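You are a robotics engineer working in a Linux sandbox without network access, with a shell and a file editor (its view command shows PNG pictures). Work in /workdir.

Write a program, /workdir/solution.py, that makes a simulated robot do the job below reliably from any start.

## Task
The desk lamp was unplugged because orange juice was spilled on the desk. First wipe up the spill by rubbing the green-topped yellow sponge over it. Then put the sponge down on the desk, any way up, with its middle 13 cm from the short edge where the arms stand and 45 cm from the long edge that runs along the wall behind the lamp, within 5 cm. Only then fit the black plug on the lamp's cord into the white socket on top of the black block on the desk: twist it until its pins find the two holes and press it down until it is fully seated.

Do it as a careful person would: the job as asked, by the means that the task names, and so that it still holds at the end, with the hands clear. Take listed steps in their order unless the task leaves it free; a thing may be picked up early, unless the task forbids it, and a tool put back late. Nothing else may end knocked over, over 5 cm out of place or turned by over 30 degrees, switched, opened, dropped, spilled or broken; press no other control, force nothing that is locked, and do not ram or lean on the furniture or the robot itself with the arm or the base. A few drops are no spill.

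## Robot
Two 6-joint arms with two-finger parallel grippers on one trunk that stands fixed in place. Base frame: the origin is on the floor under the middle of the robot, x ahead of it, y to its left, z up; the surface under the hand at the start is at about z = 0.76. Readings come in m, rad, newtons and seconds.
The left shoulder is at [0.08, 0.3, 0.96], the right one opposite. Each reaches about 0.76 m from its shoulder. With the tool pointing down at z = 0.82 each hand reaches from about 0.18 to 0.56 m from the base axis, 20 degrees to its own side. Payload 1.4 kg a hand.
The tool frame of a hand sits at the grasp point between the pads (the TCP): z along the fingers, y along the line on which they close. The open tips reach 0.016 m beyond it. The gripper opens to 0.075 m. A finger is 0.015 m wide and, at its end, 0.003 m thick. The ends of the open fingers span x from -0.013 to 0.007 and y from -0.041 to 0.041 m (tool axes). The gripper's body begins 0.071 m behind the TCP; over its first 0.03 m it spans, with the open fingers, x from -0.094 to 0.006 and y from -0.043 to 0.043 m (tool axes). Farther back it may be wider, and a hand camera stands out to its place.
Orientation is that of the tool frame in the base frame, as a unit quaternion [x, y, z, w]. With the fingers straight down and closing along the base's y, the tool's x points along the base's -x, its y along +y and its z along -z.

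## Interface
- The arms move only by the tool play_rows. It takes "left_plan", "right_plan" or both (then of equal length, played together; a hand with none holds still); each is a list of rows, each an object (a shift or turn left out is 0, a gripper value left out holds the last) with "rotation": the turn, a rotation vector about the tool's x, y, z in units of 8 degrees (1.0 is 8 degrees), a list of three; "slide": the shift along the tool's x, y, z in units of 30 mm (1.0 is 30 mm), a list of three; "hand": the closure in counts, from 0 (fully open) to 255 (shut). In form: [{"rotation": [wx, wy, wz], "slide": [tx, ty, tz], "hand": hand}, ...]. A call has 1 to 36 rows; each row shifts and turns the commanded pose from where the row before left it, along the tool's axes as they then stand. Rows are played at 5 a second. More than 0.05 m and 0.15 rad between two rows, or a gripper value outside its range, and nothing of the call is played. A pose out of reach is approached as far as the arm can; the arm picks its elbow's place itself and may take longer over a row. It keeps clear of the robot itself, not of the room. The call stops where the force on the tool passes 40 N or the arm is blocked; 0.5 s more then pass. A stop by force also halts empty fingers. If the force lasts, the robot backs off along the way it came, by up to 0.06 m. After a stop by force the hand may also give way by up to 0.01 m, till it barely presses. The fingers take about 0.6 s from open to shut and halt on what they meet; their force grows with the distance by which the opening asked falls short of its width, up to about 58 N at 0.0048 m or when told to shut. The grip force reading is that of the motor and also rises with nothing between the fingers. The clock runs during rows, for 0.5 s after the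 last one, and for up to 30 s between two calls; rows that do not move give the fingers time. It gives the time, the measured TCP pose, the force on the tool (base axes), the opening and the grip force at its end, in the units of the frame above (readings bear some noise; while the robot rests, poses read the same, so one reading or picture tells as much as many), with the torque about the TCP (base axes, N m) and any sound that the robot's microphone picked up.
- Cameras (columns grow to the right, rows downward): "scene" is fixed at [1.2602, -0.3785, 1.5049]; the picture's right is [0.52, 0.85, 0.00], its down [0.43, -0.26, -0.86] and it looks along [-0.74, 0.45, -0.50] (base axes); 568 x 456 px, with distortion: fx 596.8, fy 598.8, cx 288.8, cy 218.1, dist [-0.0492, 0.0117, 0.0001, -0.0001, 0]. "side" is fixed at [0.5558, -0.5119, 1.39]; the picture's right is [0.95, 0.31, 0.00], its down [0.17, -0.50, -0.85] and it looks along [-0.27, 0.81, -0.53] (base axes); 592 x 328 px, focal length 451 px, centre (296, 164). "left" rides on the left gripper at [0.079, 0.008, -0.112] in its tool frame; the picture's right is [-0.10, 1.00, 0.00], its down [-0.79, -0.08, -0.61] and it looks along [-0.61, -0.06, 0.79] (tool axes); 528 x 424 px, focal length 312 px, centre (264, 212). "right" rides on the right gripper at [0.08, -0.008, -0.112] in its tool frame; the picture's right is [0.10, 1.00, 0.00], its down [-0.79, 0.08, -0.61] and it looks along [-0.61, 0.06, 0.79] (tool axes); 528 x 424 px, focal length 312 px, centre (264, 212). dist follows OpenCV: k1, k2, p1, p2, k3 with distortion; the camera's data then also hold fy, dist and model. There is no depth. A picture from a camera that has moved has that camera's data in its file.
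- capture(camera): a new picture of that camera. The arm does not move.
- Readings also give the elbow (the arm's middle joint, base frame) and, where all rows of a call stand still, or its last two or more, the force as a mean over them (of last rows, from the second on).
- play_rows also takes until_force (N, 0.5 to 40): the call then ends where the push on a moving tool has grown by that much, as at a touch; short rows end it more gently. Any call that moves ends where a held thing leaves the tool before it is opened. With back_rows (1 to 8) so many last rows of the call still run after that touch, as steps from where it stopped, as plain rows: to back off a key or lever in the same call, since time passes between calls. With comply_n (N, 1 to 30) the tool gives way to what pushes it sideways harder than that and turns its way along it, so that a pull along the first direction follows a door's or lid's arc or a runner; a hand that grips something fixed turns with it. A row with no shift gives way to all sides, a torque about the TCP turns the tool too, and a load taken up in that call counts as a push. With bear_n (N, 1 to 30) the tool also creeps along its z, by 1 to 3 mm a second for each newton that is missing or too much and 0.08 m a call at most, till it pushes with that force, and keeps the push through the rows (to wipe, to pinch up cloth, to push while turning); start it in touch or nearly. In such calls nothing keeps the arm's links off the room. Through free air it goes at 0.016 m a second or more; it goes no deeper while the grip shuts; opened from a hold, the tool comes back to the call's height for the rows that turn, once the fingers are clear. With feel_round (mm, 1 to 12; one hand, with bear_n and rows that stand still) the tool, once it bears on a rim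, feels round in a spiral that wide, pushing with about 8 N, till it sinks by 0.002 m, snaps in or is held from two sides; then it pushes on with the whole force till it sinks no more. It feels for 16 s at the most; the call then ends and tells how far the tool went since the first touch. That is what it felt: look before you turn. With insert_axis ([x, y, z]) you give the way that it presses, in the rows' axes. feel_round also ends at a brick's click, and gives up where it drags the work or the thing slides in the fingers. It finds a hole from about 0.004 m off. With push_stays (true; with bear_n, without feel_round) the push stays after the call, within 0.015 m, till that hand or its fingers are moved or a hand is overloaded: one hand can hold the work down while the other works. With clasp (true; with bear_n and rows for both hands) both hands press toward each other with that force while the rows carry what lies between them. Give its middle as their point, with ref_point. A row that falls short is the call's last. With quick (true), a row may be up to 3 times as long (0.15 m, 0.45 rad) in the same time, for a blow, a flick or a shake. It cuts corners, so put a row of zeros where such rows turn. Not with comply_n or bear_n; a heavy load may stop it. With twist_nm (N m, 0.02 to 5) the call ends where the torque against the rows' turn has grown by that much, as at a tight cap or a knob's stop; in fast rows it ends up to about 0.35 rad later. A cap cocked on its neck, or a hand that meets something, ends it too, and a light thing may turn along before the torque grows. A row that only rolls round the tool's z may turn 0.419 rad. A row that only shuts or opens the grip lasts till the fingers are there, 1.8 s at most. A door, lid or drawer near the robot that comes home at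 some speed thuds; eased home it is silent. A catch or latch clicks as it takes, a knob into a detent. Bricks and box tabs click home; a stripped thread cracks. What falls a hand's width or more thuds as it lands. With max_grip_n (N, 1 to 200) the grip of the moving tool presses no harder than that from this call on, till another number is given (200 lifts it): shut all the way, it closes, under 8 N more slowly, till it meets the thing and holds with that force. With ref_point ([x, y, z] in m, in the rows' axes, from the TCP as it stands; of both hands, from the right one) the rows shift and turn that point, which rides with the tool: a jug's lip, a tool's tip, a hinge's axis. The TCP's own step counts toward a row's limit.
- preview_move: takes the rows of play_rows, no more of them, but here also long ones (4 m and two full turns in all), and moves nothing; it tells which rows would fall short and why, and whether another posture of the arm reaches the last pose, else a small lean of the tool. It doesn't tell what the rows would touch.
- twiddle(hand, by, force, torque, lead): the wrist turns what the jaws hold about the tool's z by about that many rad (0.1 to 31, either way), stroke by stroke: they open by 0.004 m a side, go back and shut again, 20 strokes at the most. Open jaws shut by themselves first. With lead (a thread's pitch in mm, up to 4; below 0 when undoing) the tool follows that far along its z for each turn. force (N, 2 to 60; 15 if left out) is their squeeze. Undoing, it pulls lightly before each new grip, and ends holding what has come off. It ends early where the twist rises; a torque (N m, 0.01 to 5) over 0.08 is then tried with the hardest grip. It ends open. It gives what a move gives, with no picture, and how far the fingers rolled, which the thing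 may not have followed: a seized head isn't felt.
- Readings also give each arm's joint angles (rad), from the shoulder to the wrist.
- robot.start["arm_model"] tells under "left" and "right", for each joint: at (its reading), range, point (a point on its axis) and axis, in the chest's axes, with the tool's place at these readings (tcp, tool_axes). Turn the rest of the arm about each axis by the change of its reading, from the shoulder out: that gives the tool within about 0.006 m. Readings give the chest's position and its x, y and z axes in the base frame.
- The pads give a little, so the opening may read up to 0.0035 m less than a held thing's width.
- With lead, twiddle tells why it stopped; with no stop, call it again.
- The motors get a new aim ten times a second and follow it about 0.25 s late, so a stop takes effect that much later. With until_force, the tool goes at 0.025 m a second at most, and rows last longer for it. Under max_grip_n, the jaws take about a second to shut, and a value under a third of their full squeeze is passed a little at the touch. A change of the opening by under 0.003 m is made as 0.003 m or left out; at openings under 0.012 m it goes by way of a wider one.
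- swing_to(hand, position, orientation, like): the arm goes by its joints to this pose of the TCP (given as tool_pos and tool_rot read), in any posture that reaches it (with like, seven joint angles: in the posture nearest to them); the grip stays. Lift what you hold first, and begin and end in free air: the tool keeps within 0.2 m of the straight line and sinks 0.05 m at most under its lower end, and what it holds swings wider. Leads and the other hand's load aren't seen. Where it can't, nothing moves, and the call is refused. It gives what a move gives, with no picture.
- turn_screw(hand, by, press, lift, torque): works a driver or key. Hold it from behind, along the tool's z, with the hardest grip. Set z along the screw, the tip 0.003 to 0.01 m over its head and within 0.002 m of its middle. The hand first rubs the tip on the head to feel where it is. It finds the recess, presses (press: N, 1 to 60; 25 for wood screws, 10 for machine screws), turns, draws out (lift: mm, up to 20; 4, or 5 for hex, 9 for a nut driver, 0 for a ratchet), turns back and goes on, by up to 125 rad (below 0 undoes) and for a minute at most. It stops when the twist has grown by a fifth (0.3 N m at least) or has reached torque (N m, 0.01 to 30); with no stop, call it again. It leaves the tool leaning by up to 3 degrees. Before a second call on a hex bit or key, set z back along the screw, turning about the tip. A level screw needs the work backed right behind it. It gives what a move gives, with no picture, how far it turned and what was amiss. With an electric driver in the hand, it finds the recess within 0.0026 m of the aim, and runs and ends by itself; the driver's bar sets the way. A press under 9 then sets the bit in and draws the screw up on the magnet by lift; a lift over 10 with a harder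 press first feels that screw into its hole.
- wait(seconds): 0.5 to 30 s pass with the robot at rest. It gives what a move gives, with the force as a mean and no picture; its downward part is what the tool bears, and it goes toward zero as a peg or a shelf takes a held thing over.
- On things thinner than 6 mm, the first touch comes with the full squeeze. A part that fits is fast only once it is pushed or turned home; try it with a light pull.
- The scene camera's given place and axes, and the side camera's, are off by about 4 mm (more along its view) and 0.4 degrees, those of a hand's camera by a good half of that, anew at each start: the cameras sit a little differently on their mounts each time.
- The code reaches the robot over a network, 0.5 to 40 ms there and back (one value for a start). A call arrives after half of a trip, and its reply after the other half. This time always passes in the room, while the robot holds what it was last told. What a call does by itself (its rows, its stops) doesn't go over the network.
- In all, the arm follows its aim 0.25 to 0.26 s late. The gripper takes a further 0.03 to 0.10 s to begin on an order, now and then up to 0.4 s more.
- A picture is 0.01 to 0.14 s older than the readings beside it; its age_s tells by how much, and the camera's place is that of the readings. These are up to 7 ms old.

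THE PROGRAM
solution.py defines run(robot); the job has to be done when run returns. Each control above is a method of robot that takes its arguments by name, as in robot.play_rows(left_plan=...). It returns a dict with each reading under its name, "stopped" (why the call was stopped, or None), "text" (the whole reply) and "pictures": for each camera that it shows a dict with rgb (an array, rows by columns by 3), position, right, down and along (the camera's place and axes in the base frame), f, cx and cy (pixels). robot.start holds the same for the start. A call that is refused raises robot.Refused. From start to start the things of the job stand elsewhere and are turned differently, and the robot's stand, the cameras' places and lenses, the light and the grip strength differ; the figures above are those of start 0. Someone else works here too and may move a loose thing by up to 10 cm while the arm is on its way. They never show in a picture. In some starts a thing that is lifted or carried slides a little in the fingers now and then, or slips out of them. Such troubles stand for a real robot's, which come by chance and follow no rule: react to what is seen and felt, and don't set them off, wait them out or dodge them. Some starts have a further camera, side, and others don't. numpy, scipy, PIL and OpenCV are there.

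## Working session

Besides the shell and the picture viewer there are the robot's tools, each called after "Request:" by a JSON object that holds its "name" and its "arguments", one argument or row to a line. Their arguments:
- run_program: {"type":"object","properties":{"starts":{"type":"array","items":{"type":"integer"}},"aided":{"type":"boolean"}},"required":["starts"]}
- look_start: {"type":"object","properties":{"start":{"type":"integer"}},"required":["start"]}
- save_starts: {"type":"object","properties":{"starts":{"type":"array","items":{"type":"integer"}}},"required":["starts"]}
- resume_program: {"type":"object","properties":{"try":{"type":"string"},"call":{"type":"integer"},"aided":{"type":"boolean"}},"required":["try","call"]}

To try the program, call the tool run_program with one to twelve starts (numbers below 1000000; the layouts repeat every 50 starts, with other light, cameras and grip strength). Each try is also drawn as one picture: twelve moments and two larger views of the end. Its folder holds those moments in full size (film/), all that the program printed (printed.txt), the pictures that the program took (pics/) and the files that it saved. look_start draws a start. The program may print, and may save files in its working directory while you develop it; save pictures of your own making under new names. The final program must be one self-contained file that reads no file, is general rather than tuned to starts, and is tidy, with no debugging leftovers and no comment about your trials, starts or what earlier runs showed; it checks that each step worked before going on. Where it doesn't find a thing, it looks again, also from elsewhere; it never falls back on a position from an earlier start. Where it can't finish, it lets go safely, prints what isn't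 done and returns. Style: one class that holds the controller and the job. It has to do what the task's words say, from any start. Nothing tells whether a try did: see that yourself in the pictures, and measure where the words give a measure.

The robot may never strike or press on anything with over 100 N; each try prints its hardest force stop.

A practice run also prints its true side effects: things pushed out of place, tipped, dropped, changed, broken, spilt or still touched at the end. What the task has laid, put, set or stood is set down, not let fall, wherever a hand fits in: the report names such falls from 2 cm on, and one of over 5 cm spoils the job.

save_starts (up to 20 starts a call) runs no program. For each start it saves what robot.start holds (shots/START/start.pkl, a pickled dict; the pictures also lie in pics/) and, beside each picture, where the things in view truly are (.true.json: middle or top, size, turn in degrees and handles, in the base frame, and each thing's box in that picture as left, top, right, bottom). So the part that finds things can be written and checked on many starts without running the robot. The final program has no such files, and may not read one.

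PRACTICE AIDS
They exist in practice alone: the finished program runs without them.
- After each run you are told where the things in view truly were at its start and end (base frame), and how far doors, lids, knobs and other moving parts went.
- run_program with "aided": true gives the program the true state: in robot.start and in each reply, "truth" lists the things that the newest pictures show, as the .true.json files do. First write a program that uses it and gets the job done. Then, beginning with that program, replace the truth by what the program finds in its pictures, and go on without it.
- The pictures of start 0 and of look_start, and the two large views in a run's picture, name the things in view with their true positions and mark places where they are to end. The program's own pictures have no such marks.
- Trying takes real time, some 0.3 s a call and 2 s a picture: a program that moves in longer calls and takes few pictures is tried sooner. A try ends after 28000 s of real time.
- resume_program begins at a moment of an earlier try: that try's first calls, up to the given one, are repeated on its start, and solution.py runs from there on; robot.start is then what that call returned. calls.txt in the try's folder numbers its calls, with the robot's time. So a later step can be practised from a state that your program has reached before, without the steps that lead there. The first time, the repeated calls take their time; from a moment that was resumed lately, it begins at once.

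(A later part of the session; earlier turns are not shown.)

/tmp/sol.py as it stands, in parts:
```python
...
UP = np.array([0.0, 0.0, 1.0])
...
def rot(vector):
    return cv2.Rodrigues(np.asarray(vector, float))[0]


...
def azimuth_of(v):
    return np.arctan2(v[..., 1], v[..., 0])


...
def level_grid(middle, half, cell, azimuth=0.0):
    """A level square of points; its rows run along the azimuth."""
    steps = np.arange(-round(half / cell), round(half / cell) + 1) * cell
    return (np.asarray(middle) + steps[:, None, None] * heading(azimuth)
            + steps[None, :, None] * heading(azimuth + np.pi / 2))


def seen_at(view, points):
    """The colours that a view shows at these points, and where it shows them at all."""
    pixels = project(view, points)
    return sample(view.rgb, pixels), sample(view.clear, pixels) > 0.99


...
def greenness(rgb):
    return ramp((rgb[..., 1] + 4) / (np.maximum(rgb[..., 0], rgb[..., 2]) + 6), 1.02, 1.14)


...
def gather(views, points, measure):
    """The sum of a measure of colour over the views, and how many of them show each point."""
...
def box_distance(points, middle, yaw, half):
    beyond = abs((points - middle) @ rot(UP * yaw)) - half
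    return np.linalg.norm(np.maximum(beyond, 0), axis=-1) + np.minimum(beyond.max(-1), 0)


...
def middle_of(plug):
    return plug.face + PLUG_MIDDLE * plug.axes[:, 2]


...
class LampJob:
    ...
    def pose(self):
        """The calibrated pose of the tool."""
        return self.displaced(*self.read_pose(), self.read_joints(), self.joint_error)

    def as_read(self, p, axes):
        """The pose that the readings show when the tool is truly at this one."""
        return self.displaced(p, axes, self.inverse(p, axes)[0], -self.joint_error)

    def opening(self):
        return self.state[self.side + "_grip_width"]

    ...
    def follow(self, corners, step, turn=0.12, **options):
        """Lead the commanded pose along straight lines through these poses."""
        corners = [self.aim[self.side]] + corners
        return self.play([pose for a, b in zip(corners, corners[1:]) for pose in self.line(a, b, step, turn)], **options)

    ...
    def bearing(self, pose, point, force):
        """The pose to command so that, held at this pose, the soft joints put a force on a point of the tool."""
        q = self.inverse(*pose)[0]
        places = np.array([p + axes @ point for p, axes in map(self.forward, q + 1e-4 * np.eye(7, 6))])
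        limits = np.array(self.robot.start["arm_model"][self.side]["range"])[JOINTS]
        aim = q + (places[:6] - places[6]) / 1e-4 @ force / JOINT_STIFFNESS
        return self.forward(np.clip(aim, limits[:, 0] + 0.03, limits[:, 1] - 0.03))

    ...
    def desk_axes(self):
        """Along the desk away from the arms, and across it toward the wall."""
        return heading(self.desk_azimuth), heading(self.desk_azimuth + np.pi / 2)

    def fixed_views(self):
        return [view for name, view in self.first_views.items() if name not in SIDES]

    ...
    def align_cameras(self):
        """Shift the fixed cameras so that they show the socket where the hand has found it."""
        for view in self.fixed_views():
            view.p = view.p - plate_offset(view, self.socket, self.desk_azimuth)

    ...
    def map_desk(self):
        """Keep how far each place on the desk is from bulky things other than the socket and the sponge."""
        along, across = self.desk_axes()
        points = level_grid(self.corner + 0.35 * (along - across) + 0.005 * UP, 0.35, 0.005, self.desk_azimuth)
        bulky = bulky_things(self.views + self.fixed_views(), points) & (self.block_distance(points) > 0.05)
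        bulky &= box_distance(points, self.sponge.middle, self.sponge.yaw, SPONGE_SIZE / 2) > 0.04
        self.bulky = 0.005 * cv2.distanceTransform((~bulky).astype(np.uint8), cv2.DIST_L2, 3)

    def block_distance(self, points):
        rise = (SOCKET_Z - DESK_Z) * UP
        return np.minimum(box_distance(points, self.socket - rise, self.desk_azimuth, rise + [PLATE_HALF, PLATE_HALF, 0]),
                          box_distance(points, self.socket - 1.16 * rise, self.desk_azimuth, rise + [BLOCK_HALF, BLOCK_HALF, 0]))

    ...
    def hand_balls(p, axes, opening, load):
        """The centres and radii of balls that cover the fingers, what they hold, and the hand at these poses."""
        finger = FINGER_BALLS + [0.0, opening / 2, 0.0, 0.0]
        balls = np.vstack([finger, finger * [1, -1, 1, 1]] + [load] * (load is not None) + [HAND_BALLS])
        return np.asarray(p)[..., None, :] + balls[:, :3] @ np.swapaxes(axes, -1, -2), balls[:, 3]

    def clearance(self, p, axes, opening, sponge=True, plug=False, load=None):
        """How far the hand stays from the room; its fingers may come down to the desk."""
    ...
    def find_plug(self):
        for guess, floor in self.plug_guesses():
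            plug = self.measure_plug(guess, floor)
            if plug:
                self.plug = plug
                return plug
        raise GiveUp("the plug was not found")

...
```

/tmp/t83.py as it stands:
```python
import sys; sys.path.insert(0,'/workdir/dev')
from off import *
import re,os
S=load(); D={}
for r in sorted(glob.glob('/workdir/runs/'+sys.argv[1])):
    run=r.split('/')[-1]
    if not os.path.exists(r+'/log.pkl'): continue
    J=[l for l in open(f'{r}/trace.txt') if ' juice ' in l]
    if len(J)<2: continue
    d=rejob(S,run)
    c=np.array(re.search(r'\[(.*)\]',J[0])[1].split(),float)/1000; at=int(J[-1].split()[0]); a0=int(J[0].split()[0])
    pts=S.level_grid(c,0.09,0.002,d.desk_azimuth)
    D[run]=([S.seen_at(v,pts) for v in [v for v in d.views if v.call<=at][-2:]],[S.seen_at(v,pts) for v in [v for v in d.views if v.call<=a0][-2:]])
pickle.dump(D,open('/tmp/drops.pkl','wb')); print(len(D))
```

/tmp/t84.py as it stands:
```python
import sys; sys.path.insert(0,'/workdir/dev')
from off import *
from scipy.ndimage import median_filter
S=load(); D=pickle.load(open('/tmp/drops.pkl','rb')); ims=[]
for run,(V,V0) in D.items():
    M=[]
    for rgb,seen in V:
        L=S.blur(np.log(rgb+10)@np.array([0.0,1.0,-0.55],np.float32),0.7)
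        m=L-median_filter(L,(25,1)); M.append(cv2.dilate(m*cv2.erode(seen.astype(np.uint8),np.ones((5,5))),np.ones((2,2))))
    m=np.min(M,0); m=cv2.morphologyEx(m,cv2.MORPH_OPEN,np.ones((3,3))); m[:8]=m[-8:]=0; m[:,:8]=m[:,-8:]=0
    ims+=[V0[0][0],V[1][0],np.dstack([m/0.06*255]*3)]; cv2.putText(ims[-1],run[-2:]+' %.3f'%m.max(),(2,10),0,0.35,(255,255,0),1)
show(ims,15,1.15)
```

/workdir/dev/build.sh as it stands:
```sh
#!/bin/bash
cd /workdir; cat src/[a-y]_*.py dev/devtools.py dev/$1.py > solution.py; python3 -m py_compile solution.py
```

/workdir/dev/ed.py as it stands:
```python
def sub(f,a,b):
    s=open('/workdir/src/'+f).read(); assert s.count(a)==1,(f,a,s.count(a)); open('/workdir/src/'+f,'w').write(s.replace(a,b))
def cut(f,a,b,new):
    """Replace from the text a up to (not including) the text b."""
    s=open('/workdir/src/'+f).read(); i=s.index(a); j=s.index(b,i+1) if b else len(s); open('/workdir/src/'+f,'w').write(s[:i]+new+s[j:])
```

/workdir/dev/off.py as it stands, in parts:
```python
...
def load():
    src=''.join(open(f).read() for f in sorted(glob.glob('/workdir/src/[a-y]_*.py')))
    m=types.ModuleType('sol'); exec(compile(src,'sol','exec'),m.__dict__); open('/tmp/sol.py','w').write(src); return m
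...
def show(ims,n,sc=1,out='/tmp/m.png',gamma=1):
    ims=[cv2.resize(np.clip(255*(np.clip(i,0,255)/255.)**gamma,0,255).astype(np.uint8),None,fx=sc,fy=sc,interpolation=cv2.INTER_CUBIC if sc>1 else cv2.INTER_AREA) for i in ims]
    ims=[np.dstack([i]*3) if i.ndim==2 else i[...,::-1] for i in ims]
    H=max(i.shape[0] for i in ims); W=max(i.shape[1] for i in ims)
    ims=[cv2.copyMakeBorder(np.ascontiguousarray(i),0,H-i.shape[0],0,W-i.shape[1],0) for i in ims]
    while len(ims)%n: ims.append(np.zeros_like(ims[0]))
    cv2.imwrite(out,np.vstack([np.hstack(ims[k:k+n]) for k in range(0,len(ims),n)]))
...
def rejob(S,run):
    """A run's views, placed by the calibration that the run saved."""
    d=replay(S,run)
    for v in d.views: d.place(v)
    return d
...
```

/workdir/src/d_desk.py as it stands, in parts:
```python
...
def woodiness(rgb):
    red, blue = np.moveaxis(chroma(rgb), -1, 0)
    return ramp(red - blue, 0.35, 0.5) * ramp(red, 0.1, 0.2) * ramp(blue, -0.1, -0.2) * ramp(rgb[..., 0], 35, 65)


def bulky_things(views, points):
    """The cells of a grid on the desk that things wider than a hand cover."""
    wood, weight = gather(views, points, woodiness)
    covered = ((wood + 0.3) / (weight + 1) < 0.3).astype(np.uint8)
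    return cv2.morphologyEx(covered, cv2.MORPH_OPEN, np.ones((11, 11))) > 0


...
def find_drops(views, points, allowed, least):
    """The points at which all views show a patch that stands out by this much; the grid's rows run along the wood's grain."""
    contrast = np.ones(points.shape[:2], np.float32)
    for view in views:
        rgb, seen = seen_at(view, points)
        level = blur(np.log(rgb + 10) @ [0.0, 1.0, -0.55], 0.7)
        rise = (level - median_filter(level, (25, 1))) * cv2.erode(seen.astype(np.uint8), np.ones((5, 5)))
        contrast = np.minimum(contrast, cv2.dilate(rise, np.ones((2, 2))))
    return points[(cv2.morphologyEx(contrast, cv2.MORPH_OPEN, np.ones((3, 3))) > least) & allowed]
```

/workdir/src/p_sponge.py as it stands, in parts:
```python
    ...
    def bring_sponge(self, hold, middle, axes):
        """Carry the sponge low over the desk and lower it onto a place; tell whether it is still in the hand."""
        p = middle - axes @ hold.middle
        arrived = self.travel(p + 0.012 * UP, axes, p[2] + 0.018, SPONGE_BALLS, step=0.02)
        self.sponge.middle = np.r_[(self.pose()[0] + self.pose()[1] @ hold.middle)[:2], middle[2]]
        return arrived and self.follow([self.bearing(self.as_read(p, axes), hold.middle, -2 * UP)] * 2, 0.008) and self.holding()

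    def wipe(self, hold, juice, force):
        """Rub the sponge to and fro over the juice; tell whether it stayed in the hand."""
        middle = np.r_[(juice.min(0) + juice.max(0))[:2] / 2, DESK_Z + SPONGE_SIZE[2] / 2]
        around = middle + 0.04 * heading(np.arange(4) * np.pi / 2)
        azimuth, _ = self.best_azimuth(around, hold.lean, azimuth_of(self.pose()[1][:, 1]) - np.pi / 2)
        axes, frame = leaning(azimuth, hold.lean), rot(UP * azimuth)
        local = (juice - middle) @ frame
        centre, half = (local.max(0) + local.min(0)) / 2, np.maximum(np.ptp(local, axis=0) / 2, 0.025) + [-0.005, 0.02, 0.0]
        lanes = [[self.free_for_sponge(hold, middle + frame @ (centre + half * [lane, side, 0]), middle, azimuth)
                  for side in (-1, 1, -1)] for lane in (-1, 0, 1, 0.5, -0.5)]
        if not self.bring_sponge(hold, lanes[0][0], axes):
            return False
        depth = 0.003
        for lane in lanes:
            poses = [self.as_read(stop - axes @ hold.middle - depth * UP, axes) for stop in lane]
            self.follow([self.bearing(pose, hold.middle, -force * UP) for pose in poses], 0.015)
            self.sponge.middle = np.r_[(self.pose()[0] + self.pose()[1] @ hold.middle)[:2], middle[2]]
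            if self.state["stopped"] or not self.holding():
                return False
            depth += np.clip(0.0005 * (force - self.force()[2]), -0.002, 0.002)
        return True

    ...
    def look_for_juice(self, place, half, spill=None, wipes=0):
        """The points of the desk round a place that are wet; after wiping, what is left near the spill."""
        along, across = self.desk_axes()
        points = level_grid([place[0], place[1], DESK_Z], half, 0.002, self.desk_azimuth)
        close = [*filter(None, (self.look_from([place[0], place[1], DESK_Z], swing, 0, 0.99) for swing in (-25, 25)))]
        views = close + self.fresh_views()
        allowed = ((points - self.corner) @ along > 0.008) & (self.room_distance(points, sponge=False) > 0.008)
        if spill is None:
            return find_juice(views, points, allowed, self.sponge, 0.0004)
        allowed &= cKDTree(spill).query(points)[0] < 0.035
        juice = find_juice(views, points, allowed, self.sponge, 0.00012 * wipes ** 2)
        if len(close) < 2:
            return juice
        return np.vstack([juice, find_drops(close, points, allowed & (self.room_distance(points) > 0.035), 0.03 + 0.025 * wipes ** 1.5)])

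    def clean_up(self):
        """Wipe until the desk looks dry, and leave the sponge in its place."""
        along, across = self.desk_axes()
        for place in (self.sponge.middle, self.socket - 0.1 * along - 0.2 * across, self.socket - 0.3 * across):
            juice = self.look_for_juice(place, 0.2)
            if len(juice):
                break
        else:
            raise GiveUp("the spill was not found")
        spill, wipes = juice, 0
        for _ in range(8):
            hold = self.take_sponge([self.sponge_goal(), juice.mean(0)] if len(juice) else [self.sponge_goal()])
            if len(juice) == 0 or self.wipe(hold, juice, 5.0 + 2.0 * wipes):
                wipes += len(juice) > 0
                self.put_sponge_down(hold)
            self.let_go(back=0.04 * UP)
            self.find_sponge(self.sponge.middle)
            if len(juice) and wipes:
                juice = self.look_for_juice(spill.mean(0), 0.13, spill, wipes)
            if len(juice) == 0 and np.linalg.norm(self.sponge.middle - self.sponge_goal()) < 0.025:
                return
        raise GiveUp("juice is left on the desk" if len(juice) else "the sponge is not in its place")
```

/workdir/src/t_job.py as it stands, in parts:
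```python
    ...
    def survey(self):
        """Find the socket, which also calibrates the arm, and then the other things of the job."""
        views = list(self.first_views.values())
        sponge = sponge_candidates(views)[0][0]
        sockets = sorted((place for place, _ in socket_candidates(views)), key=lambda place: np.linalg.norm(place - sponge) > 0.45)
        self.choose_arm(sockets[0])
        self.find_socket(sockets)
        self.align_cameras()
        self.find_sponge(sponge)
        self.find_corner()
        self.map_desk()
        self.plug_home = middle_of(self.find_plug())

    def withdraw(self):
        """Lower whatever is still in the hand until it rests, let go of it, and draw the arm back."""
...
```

View /tmp/m.png

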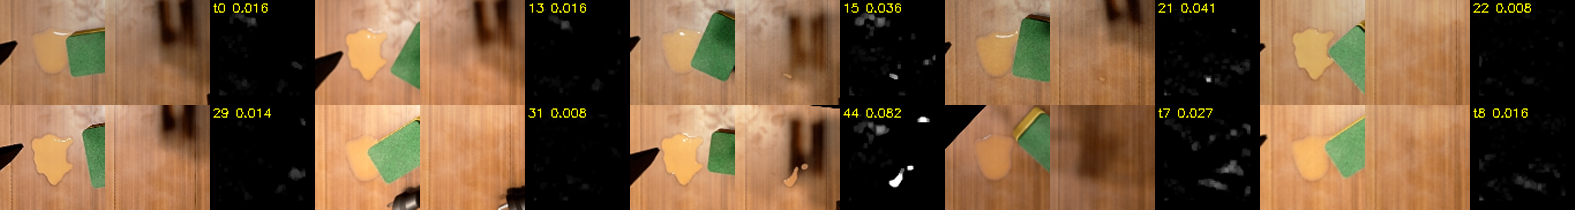

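```bash
cd /workdir && python3 dev/rep.py 047 44 | head -16; cat > /tmp/t87.py <<'E'
import sys; sys.path.insert(0,'/workdir/dev')
from off import *
import re
np.set_printoptions(precision=0,suppress=True,linewidth=220,floatmode='fixed')
S=load(); ims=[]
for run in sys.argv[1:]:
    d=rejob(S,run); T=open(f'/workdir/runs/{run}/trace.txt').read().split('\n'); J=[l for l in T if ' juice ' in l]
    c=np.array(re.search(r'\[(.*)\]',J[0])[1].split(),float)/1000; fine=S.level_grid(c,0.09,0.0008,d.desk_azimuth)
    for j in J: ims+=[S.seen_at([v for v in d.views if v.call<=int(j.split()[0])][-1],fine)[0]]
    for w in [int(l.split()[0]) for l in T if ' wiped ' in l]:
        for name,k,r in d.log[w-6:w]:
            t=[t for t in r['truth'] if t['name']=='sponge'][0]; C=np.array(t['corners'])*1000
            print(len(k['left_plan']),np.array(r['left_tool_pos'])*1000,np.array(r['left_wrist_force']),np.array(t['centre'])*1000,C[:,2],t['top_z'],r['left_grip_width'])
        print()
show(ims,7)
E
python3 /tmp/t87.py 047_start44 047_start15 047_start21
```

```text
== 44
 20 sponge [323.2 273.7 775.5] 84 ([0.336, 0.276, 0.776])
 39 plug [566.9 232.0 777.7] tilt 2 pins 134 match 0.81 sure 0.66 n4 ([0.577, 0.234, 0.789], -45.0, 3)
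 48 juice 44.6 cm2 [336.0 169.9 760.0]
 56 took sponge p [320.6 271.2 785.1] az 83 lean 25 F [-0.5, -1.4, 1.7] w 0.0412 ([0.336, 0.276, 0.776])
 65 wiped True p [305.7 165.1 780.5] az -41 lean 25 F [5.3, 3.4, 7.0] w 0.0292 ([0.327, 0.169, 0.776])
 69 put goal [323.5 -4.2 775.5] p [321.0 2.0 788.4] az -49 lean 24 F [-1.7, 1.9, 5.2] w 0.029 ([0.339, 0.002, 0.777])
 77 sponge [326.5 -3.1 775.5] 129 ([0.339, 0.003, 0.776])
 85 juice 2.9 cm2 [367.3 183.3 760.0]
 93 took sponge p [324.8 0.6 786.2] az -49 lean 25 F [-1.1, 2.3, 1.0] w 0.0434 ([0.34, 0.003, 0.776])
102 wiped True p [279.4 202.7 778.6] az -58 lean 24 F [4.2, 2.9, 8.2] w 0.029 ([0.297, 0.207, 0.776])
106 put goal [323.5 -4.2 775.5] p [319.1 4.2 788.2] az -49 lean 24 F [-1.6, 2.5, 3.4] w 0.0288 ([0.334, 0.007, 0.778])
114 sponge [321.4 2.4 775.5] 130 ([0.334, 0.008, 0.776])
122 juice 0.0 cm2 
136 plug [566.9 231.8 777.8] tilt 2 pins 133 match 0.82 sure 0.76 n4 ([0.577, 0.234, 0.789], -45.0, 3)
136 take True 50 merit 1.00/c0.0
4 [314. 158. 788.] [-2.  2.  9.] [319. 163. 776.] [764. 764. 763. 764.] 0.792 0.0382
15 [322. 168. 783.] [4. 4. 8.] [328. 175. 775.] [765. 776. 787. 764.] 0.793 0.031
19 [321. 162. 784.] [ 1. 10. 22.] [328. 173. 776.] [770. 788. 786. 765.] 0.797 0.0297
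21 [324. 156. 783.] [-0. 10. 27.] [329. 169. 777.] [775. 777. 784. 764.] 0.8 0.0295
20 [323. 158. 784.] [ 3. 11. 21.] [329. 170. 776.] [772. 776. 786. 764.] 0.798 0.0284
17 [319. 160. 785.] [5. 3. 7.] [327. 169. 776.] [766. 788. 786. 766.] 0.794 0.0292

4 [290. 205. 784.] [-3.  1. 10.] [290. 209. 776.] [763. 764. 764. 763.] 0.792 0.0403
16 [294. 207. 781.] [ 1.  4. 15.] [296. 211. 776.] [764. 763. 764. 769.] 0.793 0.0295
19 [293. 200. 781.] [-2. 11. 31.] [295. 209. 776.] [769. 764. 768. 769.] 0.796 0.029
20 [298. 192. 780.] [ 0. 11. 30.] [298. 205. 777.] [774. 767. 783. 776.] 0.801 0.0304
18 [297. 194. 781.] [ 1. 11. 25.] [298. 206. 776.] [770. 765. 785. 769.] 0.797 0.0299
19 [294. 199. 783.] [4. 3. 8.] [297. 207. 776.] [766. 777. 768. 765.] 0.794 0.029

4 [362. 126. 791.] [-2.  2. 11.] [363. 139. 776.] [765. 764. 763. 764.] 0.793 0.0383
16 [374. 152. 788.] [-1.  9. 12.] [378. 170. 776.] [767. 788. 785. 766.] 0.795 0.0348
16 [381. 154. 786.] [-3. 10. 20.] [381. 171. 776.] [769. 789. 785. 763.] 0.796 0.0328
16 [388. 154. 784.] [-8. 10. 20.] [386. 171. 776.] [772. 778. 783. 776.] 0.799 0.0328
15 [388. 153. 786.] [-5. 10. 16.] [387. 170. 776.] [770. 789. 784. 763.] 0.797 0.0328
16 [381. 143. 788.] [-1.  6.  8.] [384. 160. 776.] [766. 788. 786. 766.] 0.794 0.0333

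4 [347. 141. 776.] [-2.  2. 10.] [353. 135. 776.] [765. 764. 778. 764.] 0.793 0.036
15 [363. 169. 770.] [-1.  6.  9.] [371. 166. 776.] [767. 786. 786. 768.] 0.795 0.0333
17 [371. 170. 772.] [-5.  9. 17.] [377. 168. 776.] [770. 776. 785. 764.] 0.797 0.0302
17 [386. 173. 773.] [-7. 10. 18.] [390. 172. 776.] [774. 764. 784. 776.] 0.8 0.0299
16 [385. 164. 772.] [-5.  9. 13.] [391. 163. 776.] [770. 776. 783. 765.] 0.797 0.0304
17 [372. 153. 774.] [-3.  6.  7.] [379. 149. 776.] [767. 787. 787. 767.] 0.795 0.0304
```

View /tmp/m.png

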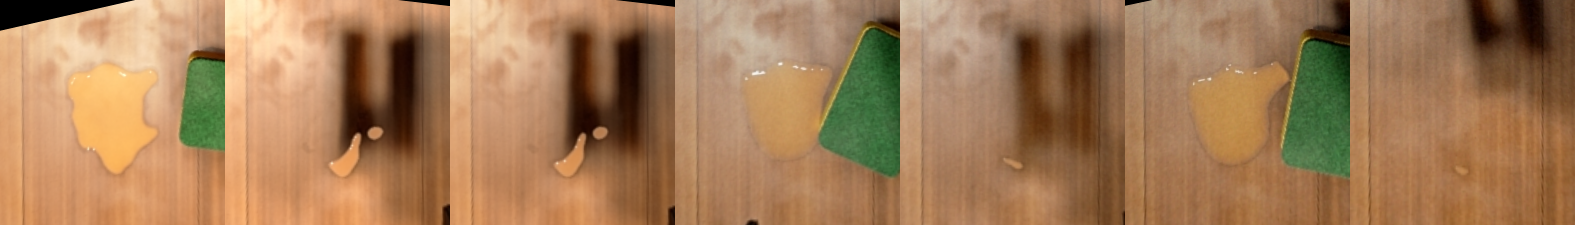

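```bash
cd /workdir && python3 - <<'E'
import sys; sys.path.insert(0,'dev')
from ed import *
f='p_sponge.py'
sub(f,'''        """Rub the sponge to and fro over the juice; tell whether it stayed in the hand."""
''','''        """Rub the sponge to and fro over the juice; tell whether it stayed in the hand.

        It is lifted from lane to lane, since a leaning hand that pushes it ahead wedges it against the desk.
        """
''')
sub(f,'for lane in (-1, 0, 1, 0.5, -0.5)]','for lane in (1, 0, -1, 0.5, -0.5)]')
cut(f,'        depth = 0.003\n','            self.sponge.middle = np.r_[(self.pose()[0] + self.pose()[1] @ hold.middle)[:2], middle[2]]\n            if self.state','''        depth = 0.0
        for lane in lanes:
            poses = [self.bearing(self.as_read(stop - axes @ hold.middle - depth * UP, axes), hold.middle, -0.5 * force * UP)
                     for stop in lane]
            self.follow([(p + 0.02 * UP, tool) for p, tool in (self.aim[self.side], poses[0], poses[0])] + poses, 0.015)
''')
sub(f,'5.0 + 2.0 * wipes','7.0 + 1.5 * wipes')
sub('d_desk.py','''        rise = (level - median_filter(level, (25, 1))) * cv2.erode(seen.astype(np.uint8), np.ones((5, 5)))
        contrast = np.minimum(contrast, cv2.dilate(rise, np.ones((2, 2))))
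''','''        rise = level - np.maximum(median_filter(level, (25, 1)), median_filter(level, (1, 25)))
        contrast = np.minimum(contrast, cv2.dilate(rise, np.ones((2, 2))) * cv2.erode(seen.astype(np.uint8), np.ones((5, 5))))
''')
E
sed -i 's/at=int(J\[-1\]/at=int(J[1]/' /tmp/t83.py; python3 /tmp/t83.py '04[1-7]_*'; sed -i 's/m=L-median_filter(L,(25,1));/m=L-np.maximum(median_filter(L,(25,1)),median_filter(L,(1,25)));/; s/ims+=\[V0\[0\]\[0\],/ims+=[/; s/show(ims,15,1.15)/show(ims,18,0.95)/' /tmp/t84.py; python3 /tmp/t84.py
```

```text
49
```

View /tmp/m.png

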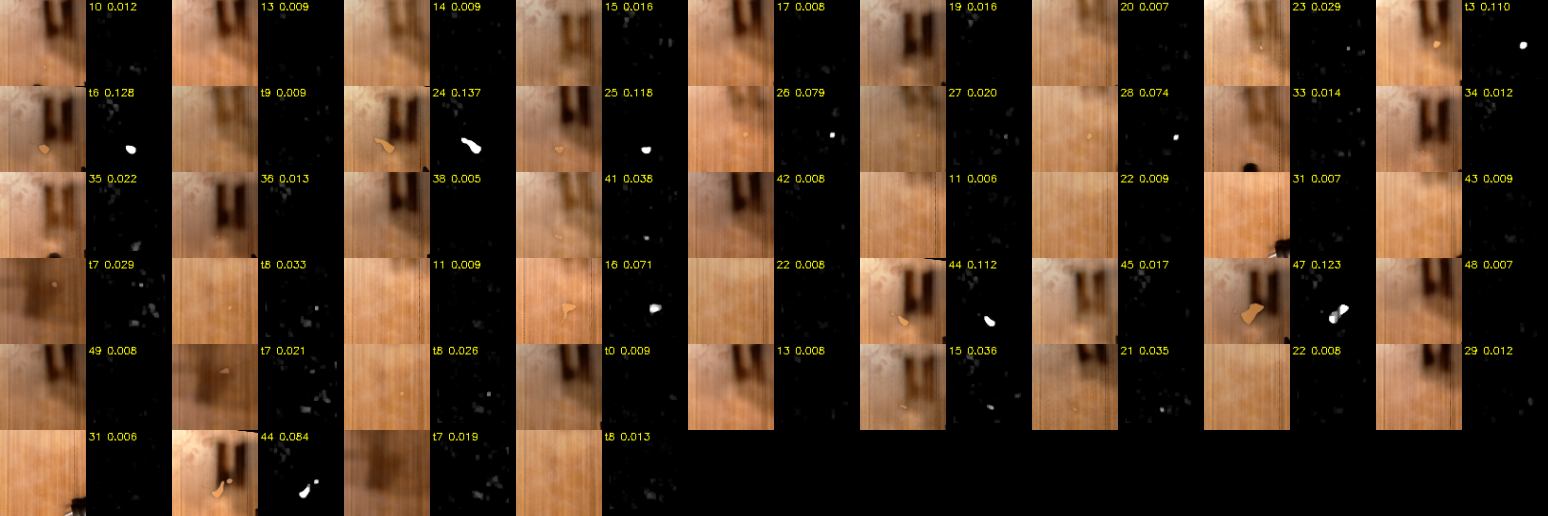

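```bash
cd /workdir && python3 - <<'E'
import sys; sys.path.insert(0,'dev')
from ed import *
sub('p_sponge.py','0.03 + 0.025 * wipes ** 1.5','0.025 + 0.015 * wipes')
E
python3 dev/rep.py 047 29 | sed -n 10,17p; cat > /tmp/t88.py <<'E'
import sys; sys.path.insert(0,'/workdir/dev')
from off import *
np.set_printoptions(precision=0,suppress=True,linewidth=220,floatmode='fixed')
S=load(); d=rejob(S,sys.argv[1]); a,b=int(sys.argv[2]),int(sys.argv[3]); box=None; ims=[]
for i,(name,k,r) in enumerate(d.log):
    t=[t for t in r.get('truth') or [] if t['name']=='note checker']; box=box or (t and t[0])
    if a<=i+1<=b and name=='play_rows':
        d.state=r; p,A=d.pose(); c,rad=d.hand_balls(p,A,d.opening(),None); ts=[t for t in r['truth'] if t['name']=='desk socket']
        dist=S.box_distance(c,d.socket+S.rot(S.UP*d.desk_azimuth)@[0.1,-0.31,0],d.desk_azimuth,np.array(box['size'])/2)-rad
        print(i+1,len(k['left_plan']),p*1000,'az %.0f lean %.0f'%(np.degrees(S.azimuth_of(A[:,1]))-90,np.degrees(np.arccos(-A[2,2]))),np.array(r['left_wrist_force']),'clr %.0f true %.0f ball %d'%(1000*d.clearance(p,A,d.opening()),1000*dist.min(),dist.argmin()),t and t[0]['centre'])
print(box)
E
python3 /tmp/t88.py 047_start29 92 140
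```

```text
 92 plug [613.7 111.1 772.8] tilt 47 pins 39 match 0.66 sure 1.15 n3 ([0.604, 0.108, 0.78], 39.0, 49)
 92 shift 0.87 [556.7 175.6 774.7] tilt 55
 92 take False 90 merit 0.93/c0.0
106 took p [612.3 107.8 782.0] az -47 lean 43 F [-5.9, 2.3, 1.3] w 0.0348 ([0.604, 0.108, 0.78], 39.0, 50)
114 laid p [559.6 172.5 782.4] az -56 lean 35 F [-1.1, -0.8, 1.6] w 0.0348 ([0.551, 0.17, 0.781], 31.0, 56)
128 plug [558.4 174.9 773.5] tilt 51 pins 26 match 0.82 sure 0.88 n3 ([0.55, 0.171, 0.78], 22.0, 51)
128 take True 60 merit 1.00/c0.0
142 took p [565.2 151.7 796.7] az 8 lean 63 F [-2.7, 2.4, 2.1] w 0.0247 ([0.55, 0.171, 0.781], 22.0, 51)
94 1 [470. 151. 897.] az -19 lean 44 [-3. -1. -0.] clr 131 true 137 ball 8 [0.68, 0.02, 0.804]
95 5 [593. 126. 904.] az -47 lean 45 [-6.  1. -2.] clr 51 true 52 ball 8 [0.68, 0.02, 0.804]
96 4 [596. 126. 817.] az -47 lean 45 [ 2. -1.  2.] clr 31 true 27 ball 13 [0.68, 0.02, 0.804]
97 1 [592. 127. 809.] az -47 lean 44 [-3.  1.  1.] clr 33 true 28 ball 14 [0.68, 0.02, 0.804]
99 5 [604. 121. 801.] az -47 lean 44 [-4.  1.  2.] clr 19 true 14 ball 14 [0.68, 0.02, 0.804]
100 5 [603. 119. 800.] az -47 lean 43 [-5.  2.  1.] clr 21 true 12 ball 14 [0.68, 0.02, 0.804]
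101 5 [601. 119. 795.] az -47 lean 43 [-3.  1.  1.] clr 21 true 11 ball 14 [0.68, 0.02, 0.804]
103 5 [609. 109. 781.] az -47 lean 42 [-8.  3.  2.] clr 10 true -2 ball 14 [0.68, 0.02, 0.804]
104 5 [612. 108. 782.] az -47 lean 43 [-8.  4.  2.] clr 9 true -3 ball 14 [0.68, 0.02, 0.804]
106 2 [612. 108. 782.] az -47 lean 43 [-6.  2.  1.] clr 5 true 3 ball 14 [0.681, 0.02, 0.804]
108 3 [608. 109. 805.] az -47 lean 41 [-1. -0. -3.] clr 9 true 10 ball 14 [0.681, 0.02, 0.804]
109 5 [556. 172. 809.] az -56 lean 34 [ 4. -0. -2.] clr 41 true 80 ball 14 [0.681, 0.02, 0.804]
110 2 [563. 171. 805.] az -56 lean 35 [ 1. -0.  2.] clr 38 true 77 ball 14 [0.681, 0.02, 0.804]
111 1 [563. 171. 805.] az -56 lean 35 [0. 1. 2.] clr 38 true 77 ball 14 [0.681, 0.02, 0.804]
112 4 [560. 172. 790.] az -56 lean 35 [-1. -1.  1.] clr 23 true 77 ball 14 [0.681, 0.02, 0.804]
113 4 [559. 173. 787.] az -56 lean 35 [ 0. -1.  2.] clr 20 true 78 ball 15 [0.681, 0.02, 0.804]
114 3 [560. 173. 782.] az -56 lean 35 [-1. -1.  2.] clr 15 true 76 ball 15 [0.681, 0.02, 0.804]
115 2 [559. 172. 783.] az -56 lean 35 [ 2. -1.  2.] clr 15 true 76 ball 15 [0.681, 0.02, 0.804]
116 3 [558. 172. 782.] az -56 lean 35 [-4.  0.  2.] clr 15 true 75 ball 15 [0.681, 0.02, 0.804]
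117 4 [549. 190. 809.] az -56 lean 34 [ 5. -1. -1.] clr 42 true 99 ball 14 [0.681, 0.02, 0.804]
118 3 [546. 191. 891.] az -56 lean 34 [-2. -0. -2.] clr 106 true 123 ball 8 [0.681, 0.02, 0.804]
119 1 [544. 190. 894.] az -56 lean 34 [-2. -0. -0.] clr 104 true 125 ball 8 [0.681, 0.02, 0.804]
120 3 [525. 211. 921.] az -55 lean 20 [-7.  1. -3.] clr 114 true 160 ball 13 [0.681, 0.02, 0.804]
121 1 [525. 211. 921.] az -55 lean 20 [-5.  1. -1.] clr 114 true 160 ball 13 [0.681, 0.02, 0.804]
123 12 [513. 133. 922.] az 25 lean 20 [-7.  3. -2.] clr 96 true 87 ball 8 [0.681, 0.02, 0.804]
124 1 [513. 133. 922.] az 25 lean 20 [-5.  3. -1.] clr 96 true 87 ball 8 [0.681, 0.02, 0.804]
126 7 [421. 190. 898.] az -15 lean 45 [ 6. -3.  1.] clr 132 true 193 ball 8 [0.681, 0.02, 0.804]
127 1 [421. 190. 898.] az -15 lean 45 [ 3. -2.  1.] clr 132 true 193 ball 8 [0.681, 0.02, 0.804]
130 1 [419. 190. 897.] az -15 lean 44 [-2.  1. -1.] clr 132 true 197 ball 8 [0.681, 0.02, 0.804]
131 8 [540. 125. 903.] az 8 lean 63 [-9. 10.  0.] clr 72 true 64 ball 13 [0.681, 0.02, 0.804]
132 3 [543. 122. 820.] az 8 lean 63 [0. 1. 2.] clr 38 true 23 ball 15 [0.681, 0.02, 0.804]
133 1 [541. 124. 813.] az 8 lean 63 [0. 1. 2.] clr 34 true 21 ball 15 [0.681, 0.02, 0.804]
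135 5 [552. 134. 810.] az 9 lean 64 [ 0. -3.  1.] clr 25 true 10 ball 15 [0.682, 0.02, 0.804]
136 5 [552. 136. 805.] az 8 lean 63 [-1. -1.  1.] clr 25 true 8 ball 15 [0.683, 0.02, 0.804]
138 5 [564. 149. 803.] az 8 lean 63 [-2. -0.  3.] clr 15 true -4 ball 15 [0.693, 0.022, 0.804]
139 5 [566. 149. 799.] az 8 lean 63 [ 1. -2.  0.] clr 10 true -7 ball 15 [0.695, 0.022, 0.804]
140 5 [565. 151. 797.] az 8 lean 63 [-3.  1.  2.] clr 10 true -7 ball 15 [0.695, 0.022, 0.804]
{'name': 'note checker', 'centre': [0.68, 0.02, 0.804], 'size': [0.2, 0.1, 0.088], 'yaw': 0.0, 'tilt': 0, 'foot_top_z': [0.76, 0.848]}
```

```bash
cd /workdir && cat > /tmp/t89.py <<'E'
import sys; sys.path.insert(0,'/workdir/dev')
from off import *
S=load(); ims=[]
for r in sorted(glob.glob('/workdir/runs/047_*')):
    run=r.split('/')[-1]; d=rejob(S,run); along,across=d.desk_axes()
    pts=S.level_grid(d.corner+0.35*(along-across)+0.005*S.UP,0.35,0.005,d.desk_azimuth)
    true=S.box_distance(pts,d.socket+S.rot(S.UP*d.desk_azimuth)@[0.1,-0.31,0],d.desk_azimuth,[0.1,0.05,1])<0
    im=np.dstack([true*255.0,(d.bulky==0)*255.0,true*0.0])[50:125,40:105]; im=cv2.resize(im,None,fx=2.4,fy=2.4,interpolation=0); cv2.putText(im,run[-2:],(2,12),0,0.45,(255,255,255),1); ims.append(im)
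    if run.endswith('29'): V=[v for v in d.views if v.call<=128][-3:]
show(ims,10); a=cv2.imread('/tmp/m.png'); show([v.rgb[::-1,::-1] for v in V],3,0.985); b=cv2.imread('/tmp/m.png')
cv2.imwrite('/tmp/m.png',np.vstack([a,b[:,:a.shape[1]]]))
E
python3 /tmp/t89.py
```

```text
(no output)
```

View /tmp/m.png

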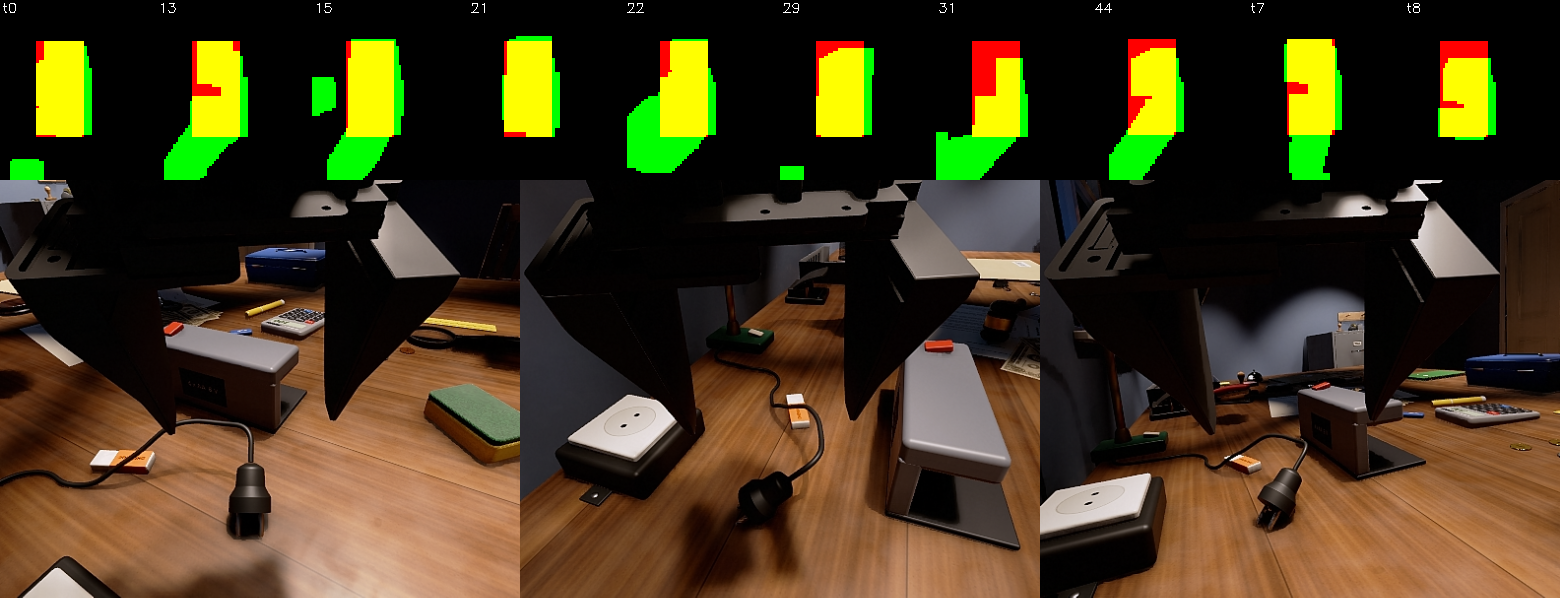

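```bash
cd /workdir && cat > /tmp/t89.py <<'E'
import sys; sys.path.insert(0,'/workdir/dev')
from off import *
S=load(); rows=[[] for _ in range(4)]
for r in sorted(glob.glob('/workdir/runs/047_*')):
    run=r.split('/')[-1]; d=rejob(S,run); d.align_cameras(); along,across=d.desk_axes()
    P=[int(l.split()[0]) for l in open(r+'/trace.txt') if ' plug ' in l]
    pts=S.level_grid(d.corner+0.35*(along-across)+0.005*S.UP,0.35,0.005,d.desk_azimuth)
    true=S.box_distance(pts,d.socket+S.rot(S.UP*d.desk_azimuth)@[0.1,-0.31,0],d.desk_azimuth,[0.1,0.05,1])<0
    for row,(upto,th) in zip(rows,((P[0],0.3),(P[0],0.45),(P[1],0.3),(P[1],0.45))):
        wood,w=S.gather([v for v in d.views if v.call<=upto]+d.fixed_views(),pts,S.woodiness)
        B=cv2.morphologyEx(((wood+0.3)/(w+1)<th-0.0001*(w==0)).astype(np.uint8)*(w>0),cv2.MORPH_OPEN,np.ones((11,11)))>0; B&=d.block_distance(pts)>0.05
        im=np.dstack([true*255.0,B*255.0,true*0.0])[50:125,40:125]; im=cv2.resize(im,None,fx=1.8,fy=1.8,interpolation=0); cv2.putText(im,run[-2:],(2,12),0,0.45,(255,255,255),1); row.append(im)
show(sum(rows,[]),10)
E
python3 /tmp/t89.py
```

```text
(no output)
```

View /tmp/m.png

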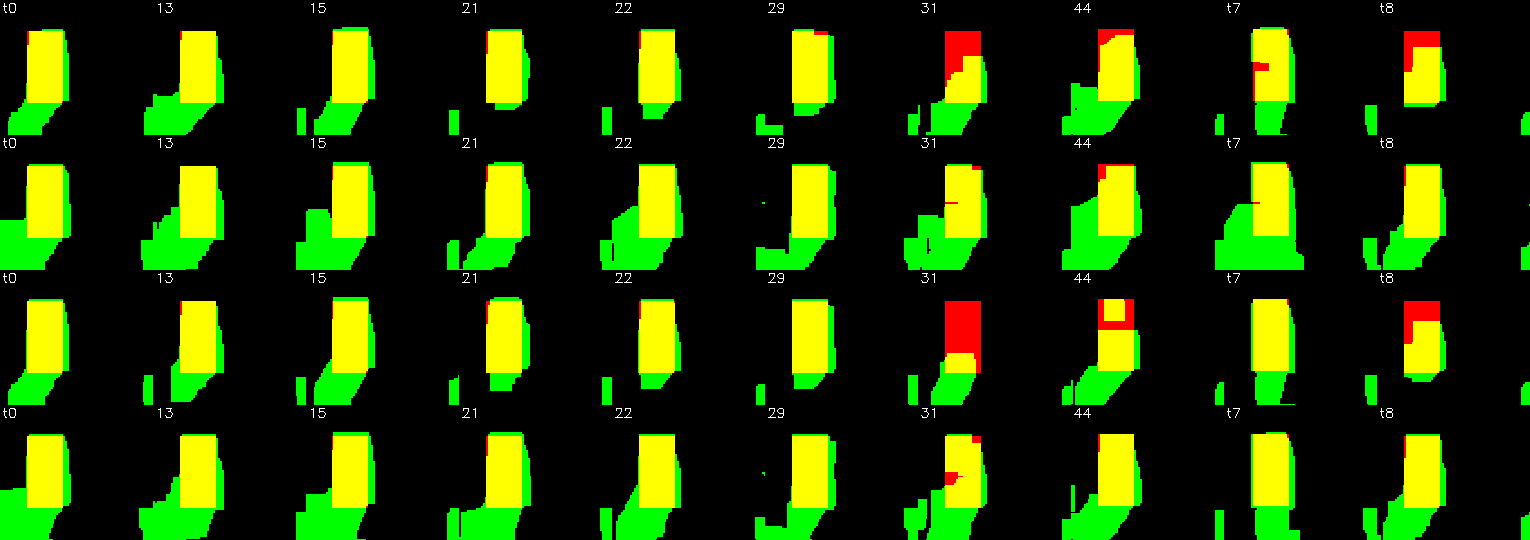

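```bash
cd /workdir && python3 - <<'E'
import sys; sys.path.insert(0,'dev')
from ed import *
sub('d_desk.py','''    """The cells of a grid on the desk that things wider than a hand cover."""
    wood, weight = gather(views, points, woodiness)
    covered = ((wood + 0.3) / (weight + 1) < 0.3).astype(np.uint8)
''','''    """The cells of a grid on the desk that things wider than a hand cover, the sponge aside."""
    free, weight = gather(views, points, lambda rgb: np.maximum(woodiness(rgb), greenness(rgb)))
    covered = (free < 0.45 * weight).astype(np.uint8)
''')
sub('t_job.py','''        self.plug_home = middle_of(self.find_plug())
''','''        self.plug_home = middle_of(self.find_plug())
        self.map_desk()
''')
E
bash dev/build.sh full
```

```text
(no output)
```

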